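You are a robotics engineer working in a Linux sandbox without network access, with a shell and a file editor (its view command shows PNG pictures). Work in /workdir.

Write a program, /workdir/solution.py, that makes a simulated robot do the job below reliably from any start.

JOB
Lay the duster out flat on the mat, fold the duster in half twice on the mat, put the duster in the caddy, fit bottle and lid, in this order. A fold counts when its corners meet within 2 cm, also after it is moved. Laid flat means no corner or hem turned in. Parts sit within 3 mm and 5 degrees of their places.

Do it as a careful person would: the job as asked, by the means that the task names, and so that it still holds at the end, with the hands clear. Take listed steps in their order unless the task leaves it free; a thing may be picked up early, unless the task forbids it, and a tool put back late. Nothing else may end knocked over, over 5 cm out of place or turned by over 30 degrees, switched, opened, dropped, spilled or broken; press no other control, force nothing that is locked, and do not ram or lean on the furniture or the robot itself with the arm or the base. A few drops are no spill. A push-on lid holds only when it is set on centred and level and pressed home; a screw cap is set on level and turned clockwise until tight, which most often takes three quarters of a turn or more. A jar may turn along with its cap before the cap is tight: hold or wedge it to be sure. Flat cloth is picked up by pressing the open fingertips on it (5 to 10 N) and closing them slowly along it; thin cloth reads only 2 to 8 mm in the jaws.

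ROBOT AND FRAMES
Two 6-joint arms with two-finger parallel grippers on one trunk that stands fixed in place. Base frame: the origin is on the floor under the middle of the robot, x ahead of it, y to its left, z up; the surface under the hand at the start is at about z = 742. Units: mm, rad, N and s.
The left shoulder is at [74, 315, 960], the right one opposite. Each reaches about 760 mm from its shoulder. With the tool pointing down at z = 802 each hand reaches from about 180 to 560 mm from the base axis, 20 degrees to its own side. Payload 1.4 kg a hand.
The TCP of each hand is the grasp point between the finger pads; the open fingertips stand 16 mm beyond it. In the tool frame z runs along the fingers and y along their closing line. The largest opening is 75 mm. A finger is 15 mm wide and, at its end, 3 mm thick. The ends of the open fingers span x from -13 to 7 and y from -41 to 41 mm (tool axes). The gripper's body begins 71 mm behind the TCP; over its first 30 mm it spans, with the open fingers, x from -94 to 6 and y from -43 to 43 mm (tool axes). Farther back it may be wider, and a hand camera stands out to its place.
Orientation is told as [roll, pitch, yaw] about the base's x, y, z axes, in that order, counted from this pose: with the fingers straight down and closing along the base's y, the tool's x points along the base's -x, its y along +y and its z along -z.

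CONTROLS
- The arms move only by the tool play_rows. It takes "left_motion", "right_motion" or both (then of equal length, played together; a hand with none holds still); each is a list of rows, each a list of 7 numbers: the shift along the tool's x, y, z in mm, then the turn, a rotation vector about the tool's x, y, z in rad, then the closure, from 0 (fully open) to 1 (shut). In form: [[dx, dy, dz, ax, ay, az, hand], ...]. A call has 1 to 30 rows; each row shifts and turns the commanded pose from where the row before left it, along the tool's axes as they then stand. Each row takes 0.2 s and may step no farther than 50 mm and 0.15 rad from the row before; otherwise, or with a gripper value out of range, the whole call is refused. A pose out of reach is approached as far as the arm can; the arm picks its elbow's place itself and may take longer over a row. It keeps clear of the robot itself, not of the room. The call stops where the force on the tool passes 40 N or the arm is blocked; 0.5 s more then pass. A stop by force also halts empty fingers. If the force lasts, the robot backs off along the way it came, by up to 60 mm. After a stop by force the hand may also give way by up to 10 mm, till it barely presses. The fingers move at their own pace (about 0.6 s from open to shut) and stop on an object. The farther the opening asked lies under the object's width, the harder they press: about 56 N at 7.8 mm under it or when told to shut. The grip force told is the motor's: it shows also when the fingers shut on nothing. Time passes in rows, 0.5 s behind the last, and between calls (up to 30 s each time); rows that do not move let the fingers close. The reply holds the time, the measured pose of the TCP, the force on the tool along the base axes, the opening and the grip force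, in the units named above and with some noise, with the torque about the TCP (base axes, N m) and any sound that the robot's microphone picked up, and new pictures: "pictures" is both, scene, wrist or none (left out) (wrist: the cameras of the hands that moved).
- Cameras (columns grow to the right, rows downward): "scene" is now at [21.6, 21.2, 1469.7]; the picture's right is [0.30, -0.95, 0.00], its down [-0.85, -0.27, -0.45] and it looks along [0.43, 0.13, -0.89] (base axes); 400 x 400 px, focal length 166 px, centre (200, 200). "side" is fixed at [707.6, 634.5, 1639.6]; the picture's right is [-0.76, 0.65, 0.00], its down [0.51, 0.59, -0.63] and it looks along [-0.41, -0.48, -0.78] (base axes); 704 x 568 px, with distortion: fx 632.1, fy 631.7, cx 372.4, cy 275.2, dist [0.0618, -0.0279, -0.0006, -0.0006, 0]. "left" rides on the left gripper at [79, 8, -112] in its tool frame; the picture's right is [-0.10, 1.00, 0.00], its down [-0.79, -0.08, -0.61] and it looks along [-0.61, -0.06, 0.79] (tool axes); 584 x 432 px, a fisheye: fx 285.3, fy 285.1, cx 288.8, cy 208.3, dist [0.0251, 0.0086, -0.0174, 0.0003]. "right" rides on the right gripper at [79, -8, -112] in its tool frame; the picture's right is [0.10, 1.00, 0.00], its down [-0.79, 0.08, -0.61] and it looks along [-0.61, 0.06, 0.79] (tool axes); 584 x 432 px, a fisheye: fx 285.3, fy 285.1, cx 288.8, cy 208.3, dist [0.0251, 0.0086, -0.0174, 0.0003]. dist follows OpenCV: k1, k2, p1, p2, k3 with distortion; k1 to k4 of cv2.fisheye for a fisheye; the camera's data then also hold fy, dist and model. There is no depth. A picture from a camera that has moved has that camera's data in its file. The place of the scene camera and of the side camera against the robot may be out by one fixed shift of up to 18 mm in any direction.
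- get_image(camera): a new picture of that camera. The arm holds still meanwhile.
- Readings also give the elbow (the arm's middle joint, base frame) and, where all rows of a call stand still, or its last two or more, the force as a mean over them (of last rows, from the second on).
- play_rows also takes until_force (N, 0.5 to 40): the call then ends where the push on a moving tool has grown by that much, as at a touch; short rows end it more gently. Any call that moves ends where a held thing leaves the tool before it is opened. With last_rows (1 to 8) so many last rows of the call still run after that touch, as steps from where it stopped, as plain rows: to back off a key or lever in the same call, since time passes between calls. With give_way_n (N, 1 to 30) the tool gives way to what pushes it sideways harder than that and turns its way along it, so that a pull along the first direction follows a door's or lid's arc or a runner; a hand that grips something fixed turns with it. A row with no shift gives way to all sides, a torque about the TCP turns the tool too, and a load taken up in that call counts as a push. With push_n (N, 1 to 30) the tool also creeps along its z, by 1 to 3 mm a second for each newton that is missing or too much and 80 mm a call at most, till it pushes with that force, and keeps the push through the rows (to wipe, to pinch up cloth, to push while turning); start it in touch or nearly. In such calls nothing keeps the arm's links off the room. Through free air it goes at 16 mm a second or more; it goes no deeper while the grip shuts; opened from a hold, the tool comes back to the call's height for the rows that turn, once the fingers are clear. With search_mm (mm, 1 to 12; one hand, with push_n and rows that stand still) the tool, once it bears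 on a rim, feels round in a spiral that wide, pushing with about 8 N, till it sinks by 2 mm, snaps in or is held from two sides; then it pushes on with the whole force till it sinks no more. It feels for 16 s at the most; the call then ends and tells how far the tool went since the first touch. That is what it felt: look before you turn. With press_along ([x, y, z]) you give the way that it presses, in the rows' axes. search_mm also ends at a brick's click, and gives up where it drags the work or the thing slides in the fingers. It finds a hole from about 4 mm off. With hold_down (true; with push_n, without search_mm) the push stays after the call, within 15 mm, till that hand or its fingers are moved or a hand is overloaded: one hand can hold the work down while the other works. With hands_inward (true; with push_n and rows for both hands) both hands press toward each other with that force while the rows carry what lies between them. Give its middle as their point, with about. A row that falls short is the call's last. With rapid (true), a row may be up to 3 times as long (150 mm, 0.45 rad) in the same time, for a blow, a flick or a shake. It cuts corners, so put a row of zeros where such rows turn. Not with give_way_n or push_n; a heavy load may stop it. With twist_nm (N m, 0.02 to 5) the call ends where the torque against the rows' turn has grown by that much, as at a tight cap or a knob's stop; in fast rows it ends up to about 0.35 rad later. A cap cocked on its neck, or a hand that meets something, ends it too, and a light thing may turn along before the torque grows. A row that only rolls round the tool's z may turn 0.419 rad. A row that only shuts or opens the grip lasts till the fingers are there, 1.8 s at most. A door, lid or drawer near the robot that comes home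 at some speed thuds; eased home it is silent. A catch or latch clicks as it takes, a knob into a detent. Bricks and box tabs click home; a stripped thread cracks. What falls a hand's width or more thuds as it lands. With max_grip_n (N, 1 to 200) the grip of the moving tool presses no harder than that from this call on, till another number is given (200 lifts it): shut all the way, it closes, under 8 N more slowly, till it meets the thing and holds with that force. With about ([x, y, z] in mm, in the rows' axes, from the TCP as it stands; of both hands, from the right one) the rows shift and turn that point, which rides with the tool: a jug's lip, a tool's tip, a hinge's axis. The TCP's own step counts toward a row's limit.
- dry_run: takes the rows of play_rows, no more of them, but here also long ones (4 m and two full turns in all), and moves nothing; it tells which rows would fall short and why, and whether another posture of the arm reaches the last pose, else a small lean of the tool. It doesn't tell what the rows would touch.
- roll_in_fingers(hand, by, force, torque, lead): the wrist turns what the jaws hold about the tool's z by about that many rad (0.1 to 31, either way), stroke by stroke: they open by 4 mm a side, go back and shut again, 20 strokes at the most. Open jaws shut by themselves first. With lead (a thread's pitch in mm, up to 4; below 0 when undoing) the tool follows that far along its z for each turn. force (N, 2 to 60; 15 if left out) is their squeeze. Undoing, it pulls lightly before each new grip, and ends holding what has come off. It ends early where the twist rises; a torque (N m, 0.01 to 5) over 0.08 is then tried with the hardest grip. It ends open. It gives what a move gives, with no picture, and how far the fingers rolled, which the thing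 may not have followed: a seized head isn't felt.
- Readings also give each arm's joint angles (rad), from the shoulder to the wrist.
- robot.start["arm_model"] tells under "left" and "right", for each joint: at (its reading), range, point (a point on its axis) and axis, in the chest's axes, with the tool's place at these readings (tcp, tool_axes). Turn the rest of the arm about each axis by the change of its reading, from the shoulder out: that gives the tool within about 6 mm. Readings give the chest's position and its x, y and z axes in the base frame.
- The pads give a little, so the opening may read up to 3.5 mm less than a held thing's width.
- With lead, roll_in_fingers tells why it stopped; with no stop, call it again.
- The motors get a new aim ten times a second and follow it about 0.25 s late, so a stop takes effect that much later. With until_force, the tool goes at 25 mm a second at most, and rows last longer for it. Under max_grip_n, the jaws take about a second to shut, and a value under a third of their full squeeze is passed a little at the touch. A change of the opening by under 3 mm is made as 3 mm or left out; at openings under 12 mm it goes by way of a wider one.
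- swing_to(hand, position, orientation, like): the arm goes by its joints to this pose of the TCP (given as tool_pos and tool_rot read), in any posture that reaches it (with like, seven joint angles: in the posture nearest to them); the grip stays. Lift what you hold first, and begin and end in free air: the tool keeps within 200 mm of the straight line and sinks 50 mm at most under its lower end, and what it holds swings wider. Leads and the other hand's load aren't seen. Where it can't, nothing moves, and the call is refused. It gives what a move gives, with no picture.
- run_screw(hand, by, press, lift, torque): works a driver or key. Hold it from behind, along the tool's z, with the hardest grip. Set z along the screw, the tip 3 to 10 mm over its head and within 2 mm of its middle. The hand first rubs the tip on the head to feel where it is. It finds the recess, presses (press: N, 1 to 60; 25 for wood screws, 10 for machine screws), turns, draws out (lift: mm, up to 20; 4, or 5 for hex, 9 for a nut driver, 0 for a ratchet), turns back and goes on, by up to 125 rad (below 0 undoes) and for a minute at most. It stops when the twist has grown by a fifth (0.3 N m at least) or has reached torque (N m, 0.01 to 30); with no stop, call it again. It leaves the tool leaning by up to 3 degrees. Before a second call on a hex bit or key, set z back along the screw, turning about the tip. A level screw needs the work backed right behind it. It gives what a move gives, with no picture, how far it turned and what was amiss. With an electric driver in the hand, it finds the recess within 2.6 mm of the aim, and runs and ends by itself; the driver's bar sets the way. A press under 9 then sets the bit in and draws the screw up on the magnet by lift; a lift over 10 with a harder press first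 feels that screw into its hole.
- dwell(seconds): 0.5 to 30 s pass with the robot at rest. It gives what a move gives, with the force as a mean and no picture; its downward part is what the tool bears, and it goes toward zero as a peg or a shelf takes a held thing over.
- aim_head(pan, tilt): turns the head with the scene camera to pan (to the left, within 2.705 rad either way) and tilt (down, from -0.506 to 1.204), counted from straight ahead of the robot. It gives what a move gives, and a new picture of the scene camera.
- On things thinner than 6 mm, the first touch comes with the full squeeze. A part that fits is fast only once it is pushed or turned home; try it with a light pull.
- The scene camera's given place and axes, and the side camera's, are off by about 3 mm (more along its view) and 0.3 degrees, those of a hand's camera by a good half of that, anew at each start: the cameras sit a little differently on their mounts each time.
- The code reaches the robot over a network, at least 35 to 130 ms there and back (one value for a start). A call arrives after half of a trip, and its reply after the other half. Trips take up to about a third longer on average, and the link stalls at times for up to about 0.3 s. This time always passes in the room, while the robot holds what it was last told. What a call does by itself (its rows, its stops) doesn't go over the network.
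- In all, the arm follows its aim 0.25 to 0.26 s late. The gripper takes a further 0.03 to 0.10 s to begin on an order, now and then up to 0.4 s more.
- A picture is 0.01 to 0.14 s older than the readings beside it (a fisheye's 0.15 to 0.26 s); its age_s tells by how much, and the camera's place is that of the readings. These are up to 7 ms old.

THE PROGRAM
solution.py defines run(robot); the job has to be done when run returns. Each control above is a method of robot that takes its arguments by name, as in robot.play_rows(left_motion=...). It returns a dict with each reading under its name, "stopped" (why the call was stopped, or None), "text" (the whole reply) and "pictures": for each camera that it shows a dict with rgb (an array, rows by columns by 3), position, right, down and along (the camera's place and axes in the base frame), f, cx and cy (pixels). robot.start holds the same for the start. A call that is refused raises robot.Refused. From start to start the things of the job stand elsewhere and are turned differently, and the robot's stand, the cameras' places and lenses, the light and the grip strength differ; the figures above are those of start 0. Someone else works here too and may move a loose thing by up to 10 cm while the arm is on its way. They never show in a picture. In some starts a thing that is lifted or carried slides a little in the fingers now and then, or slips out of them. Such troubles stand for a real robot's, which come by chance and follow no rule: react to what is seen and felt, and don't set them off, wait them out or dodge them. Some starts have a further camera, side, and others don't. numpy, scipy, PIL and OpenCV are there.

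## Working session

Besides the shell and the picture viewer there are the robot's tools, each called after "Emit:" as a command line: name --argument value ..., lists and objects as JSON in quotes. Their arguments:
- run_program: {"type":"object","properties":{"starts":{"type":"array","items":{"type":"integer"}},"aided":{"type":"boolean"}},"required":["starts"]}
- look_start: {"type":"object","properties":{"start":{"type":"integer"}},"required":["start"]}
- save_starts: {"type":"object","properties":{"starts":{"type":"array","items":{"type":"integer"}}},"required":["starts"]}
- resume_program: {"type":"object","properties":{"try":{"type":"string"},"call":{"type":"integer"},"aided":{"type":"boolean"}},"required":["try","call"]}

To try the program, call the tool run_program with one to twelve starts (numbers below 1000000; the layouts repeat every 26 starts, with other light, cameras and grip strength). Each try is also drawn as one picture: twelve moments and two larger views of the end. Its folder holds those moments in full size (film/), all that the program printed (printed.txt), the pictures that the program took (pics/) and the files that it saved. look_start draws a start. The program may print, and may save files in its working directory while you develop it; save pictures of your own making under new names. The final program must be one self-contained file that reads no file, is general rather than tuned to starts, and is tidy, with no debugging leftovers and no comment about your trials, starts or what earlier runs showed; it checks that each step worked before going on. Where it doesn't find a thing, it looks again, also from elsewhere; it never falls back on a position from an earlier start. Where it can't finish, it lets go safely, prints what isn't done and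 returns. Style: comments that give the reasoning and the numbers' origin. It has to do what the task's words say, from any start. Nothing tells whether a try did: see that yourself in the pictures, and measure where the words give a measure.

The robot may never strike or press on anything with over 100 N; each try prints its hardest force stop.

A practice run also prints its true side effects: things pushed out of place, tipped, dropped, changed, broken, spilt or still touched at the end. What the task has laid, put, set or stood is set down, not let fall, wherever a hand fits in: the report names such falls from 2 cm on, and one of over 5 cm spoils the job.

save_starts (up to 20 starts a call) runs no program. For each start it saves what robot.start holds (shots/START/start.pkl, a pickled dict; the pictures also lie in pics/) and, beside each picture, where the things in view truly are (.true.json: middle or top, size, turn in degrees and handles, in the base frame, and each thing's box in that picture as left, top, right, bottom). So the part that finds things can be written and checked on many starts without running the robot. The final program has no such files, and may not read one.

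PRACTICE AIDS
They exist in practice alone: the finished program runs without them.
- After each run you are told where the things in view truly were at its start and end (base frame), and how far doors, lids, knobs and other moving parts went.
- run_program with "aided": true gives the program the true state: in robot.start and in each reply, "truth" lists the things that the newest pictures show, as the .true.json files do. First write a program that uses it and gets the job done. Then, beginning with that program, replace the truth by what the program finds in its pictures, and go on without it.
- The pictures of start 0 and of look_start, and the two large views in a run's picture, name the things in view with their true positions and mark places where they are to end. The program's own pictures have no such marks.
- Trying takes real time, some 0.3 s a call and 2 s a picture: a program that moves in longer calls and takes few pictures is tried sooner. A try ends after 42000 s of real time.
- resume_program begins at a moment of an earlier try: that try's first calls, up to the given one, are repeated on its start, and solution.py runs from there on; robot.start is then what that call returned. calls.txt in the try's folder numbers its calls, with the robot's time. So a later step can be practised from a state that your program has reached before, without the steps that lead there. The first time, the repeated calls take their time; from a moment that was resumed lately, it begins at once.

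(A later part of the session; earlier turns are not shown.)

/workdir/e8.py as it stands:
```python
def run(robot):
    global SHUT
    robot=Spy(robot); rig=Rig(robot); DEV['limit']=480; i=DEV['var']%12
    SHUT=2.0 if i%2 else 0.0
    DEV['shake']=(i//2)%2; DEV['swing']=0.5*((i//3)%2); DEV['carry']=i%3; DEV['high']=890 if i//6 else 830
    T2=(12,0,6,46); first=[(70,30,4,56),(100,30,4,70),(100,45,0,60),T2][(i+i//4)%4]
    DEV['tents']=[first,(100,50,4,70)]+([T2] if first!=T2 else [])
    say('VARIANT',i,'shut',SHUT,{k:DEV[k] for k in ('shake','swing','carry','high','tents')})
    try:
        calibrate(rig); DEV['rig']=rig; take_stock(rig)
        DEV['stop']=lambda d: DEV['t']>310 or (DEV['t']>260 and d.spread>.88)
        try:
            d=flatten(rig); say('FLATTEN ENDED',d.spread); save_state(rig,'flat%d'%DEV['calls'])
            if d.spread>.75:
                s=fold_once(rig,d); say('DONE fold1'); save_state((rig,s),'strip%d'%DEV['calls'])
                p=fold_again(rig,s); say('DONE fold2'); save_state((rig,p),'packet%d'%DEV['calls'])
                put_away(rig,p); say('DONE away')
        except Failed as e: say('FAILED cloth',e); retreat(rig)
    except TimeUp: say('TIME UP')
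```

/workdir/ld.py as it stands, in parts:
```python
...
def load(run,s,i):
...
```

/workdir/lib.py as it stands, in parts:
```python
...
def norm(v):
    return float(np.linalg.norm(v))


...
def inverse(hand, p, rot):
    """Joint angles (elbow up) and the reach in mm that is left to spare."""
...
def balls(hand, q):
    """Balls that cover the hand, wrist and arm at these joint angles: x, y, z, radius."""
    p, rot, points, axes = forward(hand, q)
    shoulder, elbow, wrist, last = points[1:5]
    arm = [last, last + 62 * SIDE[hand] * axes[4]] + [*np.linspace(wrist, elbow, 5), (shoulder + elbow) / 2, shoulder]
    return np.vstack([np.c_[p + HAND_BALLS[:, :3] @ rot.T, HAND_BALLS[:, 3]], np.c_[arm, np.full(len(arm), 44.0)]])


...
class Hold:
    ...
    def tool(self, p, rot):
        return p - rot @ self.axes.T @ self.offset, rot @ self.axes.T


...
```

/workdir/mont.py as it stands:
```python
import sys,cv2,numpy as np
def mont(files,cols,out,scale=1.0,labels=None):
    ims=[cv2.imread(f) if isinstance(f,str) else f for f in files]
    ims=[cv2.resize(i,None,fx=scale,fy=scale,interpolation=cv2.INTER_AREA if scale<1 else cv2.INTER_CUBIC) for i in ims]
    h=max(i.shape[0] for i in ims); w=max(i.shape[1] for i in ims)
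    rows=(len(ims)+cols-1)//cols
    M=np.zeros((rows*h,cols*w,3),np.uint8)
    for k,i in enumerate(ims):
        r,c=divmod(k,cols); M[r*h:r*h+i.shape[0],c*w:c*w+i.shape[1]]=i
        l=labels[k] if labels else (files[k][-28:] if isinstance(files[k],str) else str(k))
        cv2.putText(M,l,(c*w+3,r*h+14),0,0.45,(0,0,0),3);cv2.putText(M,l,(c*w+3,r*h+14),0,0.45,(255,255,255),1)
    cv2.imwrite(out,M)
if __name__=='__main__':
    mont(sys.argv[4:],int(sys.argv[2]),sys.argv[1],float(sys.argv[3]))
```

```bash
cd /workdir; grep -n -E "opened|SHORT" runs/013_start30/dev.txt | cut -c1-120 | head -12; cat > t35.py <<'E'
from ld import *
import sys
def near(pl,pr):
    A=balls('left',inverse('left',*pl)[0]);B=balls('right',inverse('right',*pr)[0])
    D=np.linalg.norm(A[:,None,:3]-B[:,:3],axis=2)-A[:,None,3]-B[:,3]; k=np.argsort(D.ravel())[:4]
    return [(int(i//len(B)),int(i%len(B)),round(D.ravel()[i])) for i in k]
if __name__=='__main__':
    a,b=load('013',30,36),load('013',30,37)
    for v in (a,b): print(v.label,v.hand,v.tool[0],np.round(v.tool[1],2).tolist(),inverse(v.hand,*v.tool)[0].round(2))
    print(near(a.tool,b.tool))
    for s in (1,2):
        D=pickle.load(open(f'runs/012_start{s}/dry.pkl','rb')); print(len(D)); print(D[0][2]['text'][:1500])
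E
python3 t35.py
```

```text
34:[59 111s] view 17 opened left 0 [0. 0. 0. 0. 0. 0.] [[333, 179, 743], [298, -115, 743], [508, -75, 753], [599, 106, 7
36:[60 111s] view 18 opened right 0 [0. 0. 0. 0. 0. 0.] [[333, 179, 743], [298, -115, 743], [508, -75, 753], [599, 106, 
59:[94 169s] view 27 opened left 0 [0. 0. 0. 0. 0. 0.] [[331, 147, 743], [330, -146, 743], [539, -145, 746], [537, 147, 
61:[95 169s] view 28 opened right 0 [0. 0. 0. 0. 0. 0.] [[331, 147, 743], [330, -146, 743], [539, -145, 746], [537, 147,
80:[121 211s] view 36 opened left 0 [0. 0. 0. 0. 0. 0.] [[291, 140, 743], [329, -142, 743], [497, -159, 744], [504, 137,
82:[122 211s] view 37 opened right 0 [0. 0. 0. 0. 0. 0.] [[291, 140, 743], [329, -142, 743], [497, -159, 744], [504, 137
84:[123 212s] SHORT ['row 1 (row 1: the arm would meet the other arm; short by 15.0 mm and 0.017 rad)']
86:[125 214s] SHORT ['row 1 (row 1: the arm would meet the other arm; short by 26.0 mm and 0.0 rad)']
87:[127 216s] SHORT ['row 1 (row 1: the arm would meet the other arm; short by 21.0 mm and 0.0 rad)']
88:[129 218s] SHORT ['row 1 (row 1: the arm would meet the other arm; short by 17.0 mm and 0.0 rad)']
107:[156 263s] view 45 opened left 0 [0. 0. 0. 0. 0. 0.] [[293, 152, 751], [294, -141, 743], [591, -124, 743], [583, 141
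109:[157 263s] view 46 opened right 0 [0. 0. 0. 0. 0. 0.] [[293, 152, 751], [294, -141, 743], [591, -124, 743], [583, 14
opened left [252.45616802 126.62428855 758.03054731] [[-0.22, 0.97, 0.01], [0.97, 0.22, -0.0], [-0.0, 0.01, -1.0]] [ 0.82  0.46  2.25  0.43  1.57 -0.52]
opened right [ 258.18286794 -134.41637414  759.18293704] [[0.11, -0.99, -0.01], [-0.99, -0.11, 0.0], [-0.0, 0.01, -1.0]] [ 0.82  0.44  2.29  0.42  1.56 -0.86]
[(9, 9, -3), (8, 9, 47), (9, 8, 51), (5, 9, 54)]
197
every row is in reach
257
every row is in reach
```

```bash
cd /workdir; cat > t36.py <<'E'
from t35 import *
import re,collections
res=collections.defaultdict(list); free=collections.defaultdict(list)
for s in (1,2):
    for ws,poses,r in pickle.load(open(f'runs/012_start{s}/dry.pkl','rb')):
        rows=[int(m) for m in re.findall(r'row (\d+): the arm would meet the other arm',r['text'])]
        k=min(rows)-1 if rows else len(poses)
        if rows and k>0:
            n=near(poses[k]['left'],poses[k]['right'])[0]; res[tuple(sorted(n[:2]))].append(n[2])
        if k>0:
            n=near(poses[k-1]['left'],poses[k-1]['right'])[0]; free[tuple(sorted(n[:2]))].append(n[2])
for k in sorted(set(res)|set(free)): print(k,'blocked',sorted(res[k])[::-1][:12],len(res[k]),'| free',sorted(free[k])[:6])
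E
python3 t36.py
```

```text
(1, 1) blocked [] 0 | free [-76, -74, -73, -73, -73, -64]
(2, 2) blocked [-14, -15, -16, -17, -17, -22, -23, -23, -26, -26, -29, -33] 17 | free [-103, -103, -101, -101, -100, -100]
(2, 3) blocked [-18, -21, -24, -34, -35, -36, -36, -43, -55] 9 | free [-69, -68, -63, -63, -58, -58]
(2, 4) blocked [-17, -23, -24, -30, -31, -47, -55] 7 | free [-71, -70, -69, -69, -67, -66]
(2, 6) blocked [-6, -39] 2 | free [-42, -37, -37, -37, -23]
(2, 7) blocked [-20, -27, -28, -29, -33, -36, -43, -44, -53, -57] 10 | free [-64, -56, -45, -43, -38, -35]
(3, 3) blocked [-23, -23, -32, -33] 4 | free [-37, -37, -21, -9]
(3, 4) blocked [-12, -38] 2 | free [-40, -30, -29, 0]
(3, 6) blocked [] 0 | free [-21, -19]
(3, 7) blocked [] 0 | free [-31]
(4, 4) blocked [-15] 1 | free [-11, -2]
(4, 6) blocked [-24] 1 | free [-21, -16, -9]
(4, 7) blocked [] 0 | free [-19, -9]
(5, 6) blocked [] 0 | free [-44, -42, -38]
(5, 7) blocked [-22] 1 | free [-27, -11]
(6, 6) blocked [] 0 | free [-23, -9]
(6, 7) blocked [-15, -24, -26, -28, -32] 5 | free [-29, -28, -26, -25, -21, -18]
(6, 9) blocked [] 0 | free [-13, -8]
(7, 7) blocked [] 0 | free [2]
(7, 9) blocked [-18] 1 | free [-16]
(8, 8) blocked [] 0 | free [-87, -87, -85, -84]
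(8, 9) blocked [-10, -10, -12, -12, -13, -13, -15, -16, -16, -16, -17, -17] 24 | free [-72, -71, -71, -69, -65, -64]
(9, 9) blocked [-7, -9, -10, -11, -12, -12, -13, -13, -14, -14, -14, -15] 53 | free [-86, -82, -80, -79, -78, -78]
(9, 11) blocked [-14] 1 | free [-29]
(10, 10) blocked [-57] 1 | free [-87, -87, -87, -86, -86, -86]
(10, 11) blocked [] 0 | free [-84, -64, -64]
(10, 12) blocked [] 0 | free [-59, -52, -36]
(11, 11) blocked [] 0 | free [-67]
(11, 12) blocked [] 0 | free [-53]
```

```bash
cd /workdir; ls; wc -l src/*.py e8.py; cat build.sh
```

```text
build.sh
caldata.pkl
cz.py
e1.py
e2.py
e3.py
e4.py
e5.py
e6.py
e7.py
e8.py
hv.py
kin.py
ld.py
lib.py
mock.py
mont.py
mot0.py
old
pics
runs
rv.py
shots
show_truth.py
solution.py
src
start0
t1.py
t10.py
t11.py
t12.py
t13.py
t14.py
t15.py
t16.py
t17.py
t18.py
t19.py
t2.py
t20.py
t21.py
t22.py
t23.py
t24.py
t25.py
t26.py
t27.py
t28.py
t29.py
t3.py
t30.py
t31.py
t32.py
t33.py
t34.py
t35.py
t36.py
t4.py
t5.py
t6.py
t7.py
t8.py
t9.py
v
vis.py
vw.py
vw2.py
    91 src/dev.py
   245 src/p01_geometry.py
   182 src/p02_camera.py
   387 src/p03_arm.py
   125 src/p04_looking.py
   204 src/p05_parts_sight.py
   160 src/p06_cloth_sight.py
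   214 src/p07_pinching.py
   269 src/p08_opening.py
   222 src/p09_folding.py
   408 src/p10_parts_work.py
    10 src/p11_main.py
    19 e8.py
  2536 total
#!/bin/bash
cd /workdir
cat src/p[0-9]*.py | grep -v '#DEV$' > lib.py
if [ "$1" = dev ]; then cat src/p[0-9]*.py src/dev.py $2 > solution.py; else cp lib.py solution.py; fi
python3 -c "import ast;ast.parse(open('solution.py').read());ast.parse(open('lib.py').read())"
```

```bash
cd /workdir; cat src/p01_geometry.py src/p02_camera.py
```

```text
import re
from itertools import product

import cv2
import numpy as np
from scipy import ndimage
from scipy.optimize import least_squares
from scipy.spatial.transform import Rotation

# ----------------------------------------------------------------------------
# Geometry and kinematics (mm, rad)
# ----------------------------------------------------------------------------

MAT_Z = 742.0       # top of the mat, from the task
TABLE_Z = 740.0     # the mat is 2 mm thick
MAT_HALF = 210.0    # the mat is 420 mm square
TIP = 16.0          # the fingertips stand this far beyond the TCP
OPENING = 75.0
UP = np.array([0.0, 0.0, 1.0])
FINGERS_DOWN = np.diag([-1.0, 1.0, -1.0])   # tool axes at roll = pitch = yaw = 0
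SIDE = {"left": 1, "right": -1}
OTHER = {"left": "right", "right": "left"}

# Joint ranges of robot.start["arm_model"] (its third joint is locked and left
# out), less a margin for the friction lead that is added to every command.
JOINT_MIN = np.array([-2.50, -1.45, 0.60, -1.49, 0.10, -2.00])   # the elbow is straight at 0.24
JOINT_MAX = np.array([2.50, 2.00, 2.95, 1.49, 3.04, 2.00])


class Failed(Exception):
    """A step cannot be finished; the text says why."""


class Knocked(Failed):
    """The robot stopped a move because the arm met something or lost its load."""


def turn(vector):
    return cv2.Rodrigues(np.array(vector, float))[0]


def turn_vector(matrix):
    return Rotation.from_matrix(matrix).as_rotvec()


def norm(v):
    return float(np.linalg.norm(v))


def unit(v):
    return np.asarray(v, float) / max(norm(v), 1e-9)


def heading(v):
    return float(np.arctan2(v[1], v[0]))


def along(angle):
    return np.array([np.cos(angle), np.sin(angle)])


def left_of(v):
    return np.array([-v[1], v[0]])


def wrap(angle, period=2 * np.pi):
    return (angle + period / 2) % period - period / 2


def at(xy, z):
    return np.array([xy[0], xy[1], z], float)


def ramp(value, bad, good):
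    """0 at `bad` and beyond, 1 at `good` and beyond."""
    return np.clip((value - bad) / (good - bad), 0, 1)


def cross2(a, b):
    return a[..., 0] * b[..., 1] - a[..., 1] * b[..., 0]


def arm_base(hand):
    """Where the first joint's upright axis passes the shoulder's height."""
    return np.array([60.0, 300.0 * SIDE[hand], 960.0])


def forward(hand, q):
    """TCP, tool axes, and a point and the axis of each joint.

    The link lengths are the distances between the axes in arm_model."""
    s = SIDE[hand]
    links = [((0, 0, 0), (0, 0, -s), q[0]),
             ((20, 0, 0), (0, 1, 0), q[1]),
             ((0, 0, 264), (0, 1, 0), q[2] - np.pi / 2),
             ((245, 0, 60), (0, 1, 0), q[3]),
             ((74, 0, 0), (0, 0, s), q[4] - np.pi / 2),
             ((0, 0, 0), (-s, 0, 0), q[5])]
    p, rot, points, axes = arm_base(hand), np.eye(3), [], []
    for offset, axis, angle in links:
        p = p + rot @ offset
        points.append(p)
        axes.append(rot @ axis)
        rot = rot @ turn(np.multiply(axis, angle))
    tool = rot @ np.array([[0, 0, 1], [0, 1, 0], [-1, 0, 0]])
    return p + rot @ (166.3, 0, -44), tool, np.array(points), np.array(axes)


def inverse(hand, p, rot):
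    """Joint angles (elbow up) and the reach in mm that is left to spare."""
    s = SIDE[hand]
    wrist = p - 44 * rot[:, 0] - 166.3 * rot[:, 2] - arm_base(hand)
    azimuth = heading(wrist)
    out = at(along(azimuth), 0)
    across = np.array([-out[1], out[0], 0.0])
    z = rot[:, 2]
    pitch = np.arctan2(-z[2], z @ out)
    r = np.hypot(*wrist[:2]) - 20 - 74 * np.cos(pitch)
    h = wrist[2] + 74 * np.sin(pitch)
    upper, fore, span = 264.0, np.hypot(245, 60), np.hypot(r, h)
    bend = np.arccos(np.clip((span**2 - upper**2 - fore**2) / (2 * upper * fore), -1, 1))
    shoulder = np.arctan2(r, h) - np.arctan2(fore * np.sin(bend), upper + fore * np.cos(bend))
    elbow = bend + np.arctan2(60, 245)
    x0 = -np.sin(pitch) * out - np.cos(pitch) * UP
    y0 = np.array([z[1] * x0[2] - z[2] * x0[1], z[2] * x0[0] - z[0] * x0[2], z[0] * x0[1] - z[1] * x0[0]])
    roll = np.arctan2(rot[:, 0] @ y0, rot[:, 0] @ x0)
    q = [-s * azimuth, shoulder, elbow, pitch - shoulder - elbow + np.pi / 2,
         np.pi / 2 + s * np.arcsin(np.clip(z @ across, -1, 1)), -s * roll]
    return np.array(q), upper + fore - span


def reaches(hand, p, rot, spare=14.0, margin=0.07):
    """The margins cover the few mm and degrees by which the true arm differs."""
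    q, left = inverse(hand, p, rot)
    return left >= spare and np.all(q >= JOINT_MIN + margin) and np.all(q <= JOINT_MAX - margin)


# Balls that cover a hand, as x, y, z in the tool's axes and radius: from the task's
# figures for the fingers, body and camera, and the pictures for the rest.
HAND_BALLS = np.array([(-8, 0, -22, 24), (-24, 0, -55, 38), (-44, 0, -88, 52), (-44, 52, -80, 26),
                       (-44, -52, -80, 26), (-44, 0, -135, 40), (35, 0, -118, 22), (84, 0, -116, 24)], float)
FINGER_BALLS = np.array([(-3, 30, 0, 22), (-3, -30, 0, 22), (-25, 44, -45, 26), (-25, -44, -45, 26)], float)   # open


def balls(hand, q):
    """Balls that cover the hand, wrist and arm at these joint angles: x, y, z, radius."""
    p, rot, points, axes = forward(hand, q)
    shoulder, elbow, wrist, last = points[1:5]
    arm = [last, last + 62 * SIDE[hand] * axes[4]] + [*np.linspace(wrist, elbow, 5), (shoulder + elbow) / 2, shoulder]
    return np.vstack([np.c_[p + HAND_BALLS[:, :3] @ rot.T, HAND_BALLS[:, 3]], np.c_[arm, np.full(len(arm), 44.0)]])


def gap(a, b):
    """The least distance between two sets of balls."""
    return float((np.linalg.norm(a[:, None, :3] - b[:, :3], axis=2) - a[:, None, 3] - b[:, 3]).min())


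def body_gap(hand, q):
    """How clear an arm keeps of its own shoulder and of the beam that carries it.

    The robot cuts a move short of these; the sizes are fitted to where dry_run says so."""
    p, rot = forward(hand, q)[:2]
    shape = np.vstack([np.c_[p + FINGER_BALLS[:, :3] @ rot.T, FINGER_BALLS[:, 3]], balls(hand, q)])
    beam = np.hypot(np.maximum(shape[:, 0] - 175, 0), np.maximum(shape[:, 2] - 870, 0)) - shape[:, 3]
    return min(beam[:-1].min(), gap(shape[:12], shape[-2:]) - 22)


def bearing(hand, p):
    return heading(np.asarray(p)[:2] - arm_base(hand)[:2])


def facing(yaw, pitch=0.0, roll=0.0):
    """Fingers down, closing across the heading `yaw`, then swung forward by `pitch` and to the left by `roll`.

    The hand's camera is at the back and looks along that heading."""
    return turn(yaw * UP) @ turn([0, -pitch, 0]) @ turn([roll, 0, 0]) @ FINGERS_DOWN


class Stance:
    """Where the middle of the fingertips is (x = -3, z = 16 in the tool) and how the hand faces."""

    def __init__(self, tips, yaw, pitch=0.0, roll=0.0):
        self.tips, self.yaw, self.pitch, self.roll = np.array(tips, float), float(yaw), float(pitch), float(roll)

    def moved(self, shift):
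        return Stance(self.tips + shift, self.yaw, self.pitch, self.roll)

    def raised_to(self, z):
        return self.moved((z - self.tips[2]) * UP)

    def swung(self, way):
        """The fingers swung further toward this level direction, by its length in rad."""
        ahead = along(self.yaw)
        return Stance(self.tips, self.yaw, self.pitch + way @ ahead, self.roll + way @ left_of(ahead))

    def pointing(self):
        return facing(self.yaw, self.pitch, self.roll)[:, 2]

    def leant(self, hand, lean):
        rot = turn(at(lean * along(bearing(hand, self.tips) - np.pi / 2), 0)) @ facing(self.yaw, self.pitch, self.roll)
        return self.tips - rot @ (-3, 0, TIP), rot

    def lean(self, hand):
        """How far the hand must swing away from its shoulder to get there; None if it cannot."""
        for high in np.arange(0, 1.75, 0.1):
            if reaches(hand, *self.leant(hand, high)):
                low = max(high - 0.1, 0)
                for _ in range(5 if high else 0):
                    middle = (low + high) / 2
                    low, high = (low, middle) if reaches(hand, *self.leant(hand, middle)) else (middle, high)
                return high
        return None

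    def eased(self, hand):
        """With the yaw turned back where the last joint would pass its end stop."""
        stance = self.moved(0)
        for _ in range(4):
            last = inverse(hand, *stance.leant(hand, 0))[0][5]
            if abs(last) <= 1.905:
                break
            stance.yaw -= SIDE[hand] * (last - np.clip(last, -1.9, 1.9))
        return stance

    def pose(self, hand):
        """The tool's pose; for a place that is too far, or too near the robot, at the nearest one that will do."""
        stance = self
        for _ in range(20):
            stance = stance.eased(hand)
            lean = stance.lean(hand)
            if lean is None:
                shift = 15 * unit(at(arm_base(hand) + (250, 0, 0) - stance.tips, 0))
            else:
                pose = stance.leant(hand, lean)
                lacking = -body_gap(hand, inverse(hand, *pose)[0]) if stance.tips[0] < 380 else 0
                if lacking <= 0:
                    return pose
                shift = (lacking + 1, 0, 0)
            stance = stance.moved(shift)
        raise Failed("the %s hand cannot get there" % hand)


def wrist_yaw(hand, tips, yaw, most=1.8):
    """The yaw nearest to `yaw` that the last joint allows at this place."""
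    home = bearing(hand, tips)
    return home + float(np.clip(wrap(yaw - home), -most, most))


# ----------------------------------------------------------------------------
# Cameras and colours
# ----------------------------------------------------------------------------

class View:
    """One picture with its lens and its place."""

    def __init__(self, picture):
        self.rgb = np.asarray(picture["rgb"])
        self.p = np.array(picture["position"], float)
        axes = np.array([picture["right"], picture["down"], picture["along"]], float)
        self.rot = Rotation.from_matrix(axes.T).as_matrix()
        self.focal = np.array([picture["f"], picture.get("fy", picture["f"])], float)
        self.centre = np.array([picture["cx"], picture["cy"]], float) - 0.5   # pixel middles are whole numbers here
        self.fisheye = np.array(picture["dist"][:4]) if picture.get("model") == "fisheye" else None
        self.smooth = cv2.GaussianBlur(self.rgb.astype(np.float32), (0, 0), 0.7)
        # Shares of red, green and blue don't depend on the light; the 20 calms the noise in the dark.
        self.share = self.smooth / (self.smooth.sum(2, keepdims=True) + 20)

    def _stretch(self, theta):
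        return 1 + sum(k * theta ** (2 * i + 2) for i, k in enumerate(self.fisheye))

    def rays(self, uv):
        """Unit rays of pixels, in the camera's axes."""
        m = (np.reshape(uv, (-1, 2)) - self.centre) / self.focal
        radius = np.maximum(np.hypot(*m.T), 1e-9)
        theta = np.arctan(radius)
        if self.fisheye is not None:
            for _ in range(8):
                theta = radius / self._stretch(theta)
        return np.c_[m * (np.sin(theta) / radius)[:, None], np.cos(theta)]

    def project(self, points):
        c = (np.reshape(points, (-1, 3)) - self.p) @ self.rot
        radius = np.maximum(np.hypot(c[:, 0], c[:, 1]), 1e-9)
        theta = np.minimum(np.arctan2(radius, c[:, 2]), 1.4)
        out = np.tan(theta) if self.fisheye is None else theta * self._stretch(theta)
        return c[:, :2] * (out / radius)[:, None] * self.focal + self.centre

    def on_plane(self, uv, z):
        d = self.rays(uv) @ self.rot.T
        return self.p + d * ((z - self.p[2]) / np.minimum(d[:, 2], -0.02))[:, None]

    def inside(self, uv, border=3):
        """In the frame and, for a fisheye, in its image circle (radius about 305 px)."""
        rows, cols = self.rgb.shape[:2]
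        ok = np.all((uv >= border) & (uv <= np.array([cols, rows]) - 1 - border), axis=-1)
        return ok & (np.linalg.norm(uv - self.centre, axis=-1) < 300 - border)

    # The mat has about 0.3 more blue than red in its shares, the bluish-grey table under 0.08.
    def blue(self):
        r, g, b = np.moveaxis(self.share, 2, 0)
        return (b - r > 0.16) & (b - g > 0.07)

    def yellowness(self):
        """About 0.3 on the duster, 0 on anything grey, below 0 on the mat and the lid."""
        r, g, b = np.moveaxis(self.share, 2, 0)
        return np.minimum(r, g) - b - np.maximum(r - g - 0.1, 0)

    def yellow(self):
        return self.yellowness() > 0.11

    def cyan(self):
        """0 to 1. Of its excess of blue over red, the mat has about 0.44 in green too, the bottle 0.16 more."""
        r, g, b = np.moveaxis(self.share, 2, 0)
        hue, blue = (g - r) / np.maximum(b - r, 0.01), self.blue()
        mat = np.median(hue[blue]) if blue.sum() > 5000 else 0.44
        return ramp(hue - mat, 0.03, 0.13) * ramp(b - r, 0.09, 0.2) * (hue < 0.85)

    def ridges(self):
        """Thin bright lines stand out here, by about 0.17 for the caddy's rim."""
        shade = np.log(self.rgb.sum(2, dtype=np.float32) + 30)
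        return cv2.GaussianBlur(shade, (0, 0), 0.8) - cv2.GaussianBlur(shade, (0, 0), 2.5)

    def red(self):
        r, g, b = np.moveaxis(self.share, 2, 0)
        return (r - g > 0.10) & (g - b < 0.06)

    def grey(self):
        return np.ptp(self.share, axis=2) < 0.12


def hand_camera(hand):
    """Place and axes of a hand's camera in its tool frame, as the task gives them."""
    s = SIDE[hand]
    axes = np.array([[-0.10 * s, 1.0, 0.0], [-0.79, -0.08 * s, -0.61], [-0.61, -0.06 * s, 0.79]])
    return np.array([79.0, 8.0 * s, -112.0]), Rotation.from_matrix(axes.T).as_matrix()


def behind_gripper(uv, width):
    """Which pixels of a hand's picture its own gripper may hide (outline read off the pictures)."""
    across, v = np.abs(uv[..., 0] - 290), uv[..., 1]
    inner = width * 0.98   # the fingertips part by about 2 px for each mm of opening
    finger = (v > 155) & (across > 0.85 * inner - 8) & (across < inner + 14 + (v - 155) * (0.6 + width / 220))
    return finger | ((v > 285) & (across < 215))


def sample(image, uv):
    return ndimage.map_coordinates(image, [uv[..., 1], uv[..., 0]], order=1, mode="nearest")


def blobs(mask, least):
    """The connected parts of a mask with at least so many pixels, largest first."""
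    count, labels, stats, _ = cv2.connectedComponentsWithStats(mask.astype(np.uint8))
    order = sorted(range(1, count), key=lambda i: -stats[i, cv2.CC_STAT_AREA])
    return [labels == i for i in order if stats[i, cv2.CC_STAT_AREA] >= least]


def outline(mask, step=2):
    """Points on the outer border of a mask, with their outward normals."""
    contours, _ = cv2.findContours(mask.astype(np.uint8), cv2.RETR_EXTERNAL, cv2.CHAIN_APPROX_NONE)
    uv = np.vstack([c[::step, 0] for c in contours] + [np.zeros((0, 2))]).astype(float)
    soft = cv2.GaussianBlur(mask.astype(np.float32), (0, 0), 2.5)
    normal = -np.c_[sample(cv2.Sobel(soft, -1, 1, 0), uv), sample(cv2.Sobel(soft, -1, 0, 1), uv)]
    return uv, normal / (np.linalg.norm(normal, axis=1, keepdims=True) + 1e-9)


def sharpen_edge(image, uv, normal):
    """Moves border points along their normals to where `image` rises most."""
    steps = np.arange(-3.5, 4.6, 0.5)
    profile = sample(image, uv[:, None] + steps[:, None] * normal[:, None])
    rise = np.maximum(np.diff(profile, axis=1), 0) ** 2
    return uv + normal * ((rise @ (steps[1:] - 0.25)) / (rise.sum(1) + 1e-9))[:, None]


class Square:
    """A level square, such as the mat or the caddy's rim; with two halves, a rectangle."""

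    def __init__(self, centre, yaw, half):
        self.centre, self.yaw, self.half = np.array(centre[:2], float), float(yaw), np.array(half, float)
        self.axes = np.array([along(yaw), along(yaw + np.pi / 2)])

    def local(self, points):
        return (np.asarray(points)[..., :2] - self.centre) @ self.axes.T

    def place(self, local):
        return self.centre + np.asarray(local, float) @ self.axes

    def outside(self, points):
        """How far points lie outside the nearest side (below 0 inside)."""
        return (np.abs(self.local(points)) - self.half).max(-1)

    def distance(self, points):
        return np.linalg.norm(np.maximum(np.abs(self.local(points)) - self.half, 0), axis=-1)

    def nearest(self, point, margin):
        """The place nearest to the point that lies this far inside."""
        play = np.maximum(self.half - margin, 0)
        return self.place(np.clip(self.local(point), -play, play))

    def side_of(self, points):
        """0 to 3 for the side that each point lies at."""
        q = self.local(points)
        return np.where(np.abs(q[:, 0]) > np.abs(q[:, 1]), 2 * (q[:, 0] < 0), 1 + 2 * (q[:, 1] < 0))

    def corners(self):
        return self.place(self.half * np.array([[-1, -1], [1, -1], [1, 1], [-1, 1]]))


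def mat_border(view):
    """Pixels where the blue mat meets the bare table, to a fraction of a pixel."""
    blue = cv2.morphologyEx(view.blue().astype(np.uint8), cv2.MORPH_OPEN, np.ones((3, 3)))
    parts = blobs(blue, 0.003 * blue.size)
    if not parts:
        return np.zeros((0, 2))
    uv, normal = outline(np.any(parts, axis=0), 2 if view.fisheye is not None else 1)
    beyond, within, red = uv + 4 * normal, uv - 4 * normal, view.smooth[..., 0]
    ok = view.inside(beyond) & (sample(view.grey().astype(np.float32), beyond) > 0.9)
    ok &= sample(red, beyond) > 1.35 * sample(red, within) + 5   # the table is lighter, the gripper darker
    return sharpen_edge(0.6 * red + 0.4 * view.smooth[..., 1], uv[ok], normal[ok])


def border_misfit(square, z, rays, p, rot):
    """About how many radians each ray misses the square's nearest side by, and its point."""
    d = rays @ rot.T
    dive = np.minimum(d[:, 2], -0.05)
    length = (z - p[2]) / dive
    points = p + d * length[:, None]
    crossing = np.sum(d[:, :2] * square.axes[square.side_of(points) % 2], axis=1)
    return square.outside(points) / length * -dive / np.hypot(dive, crossing), points
```

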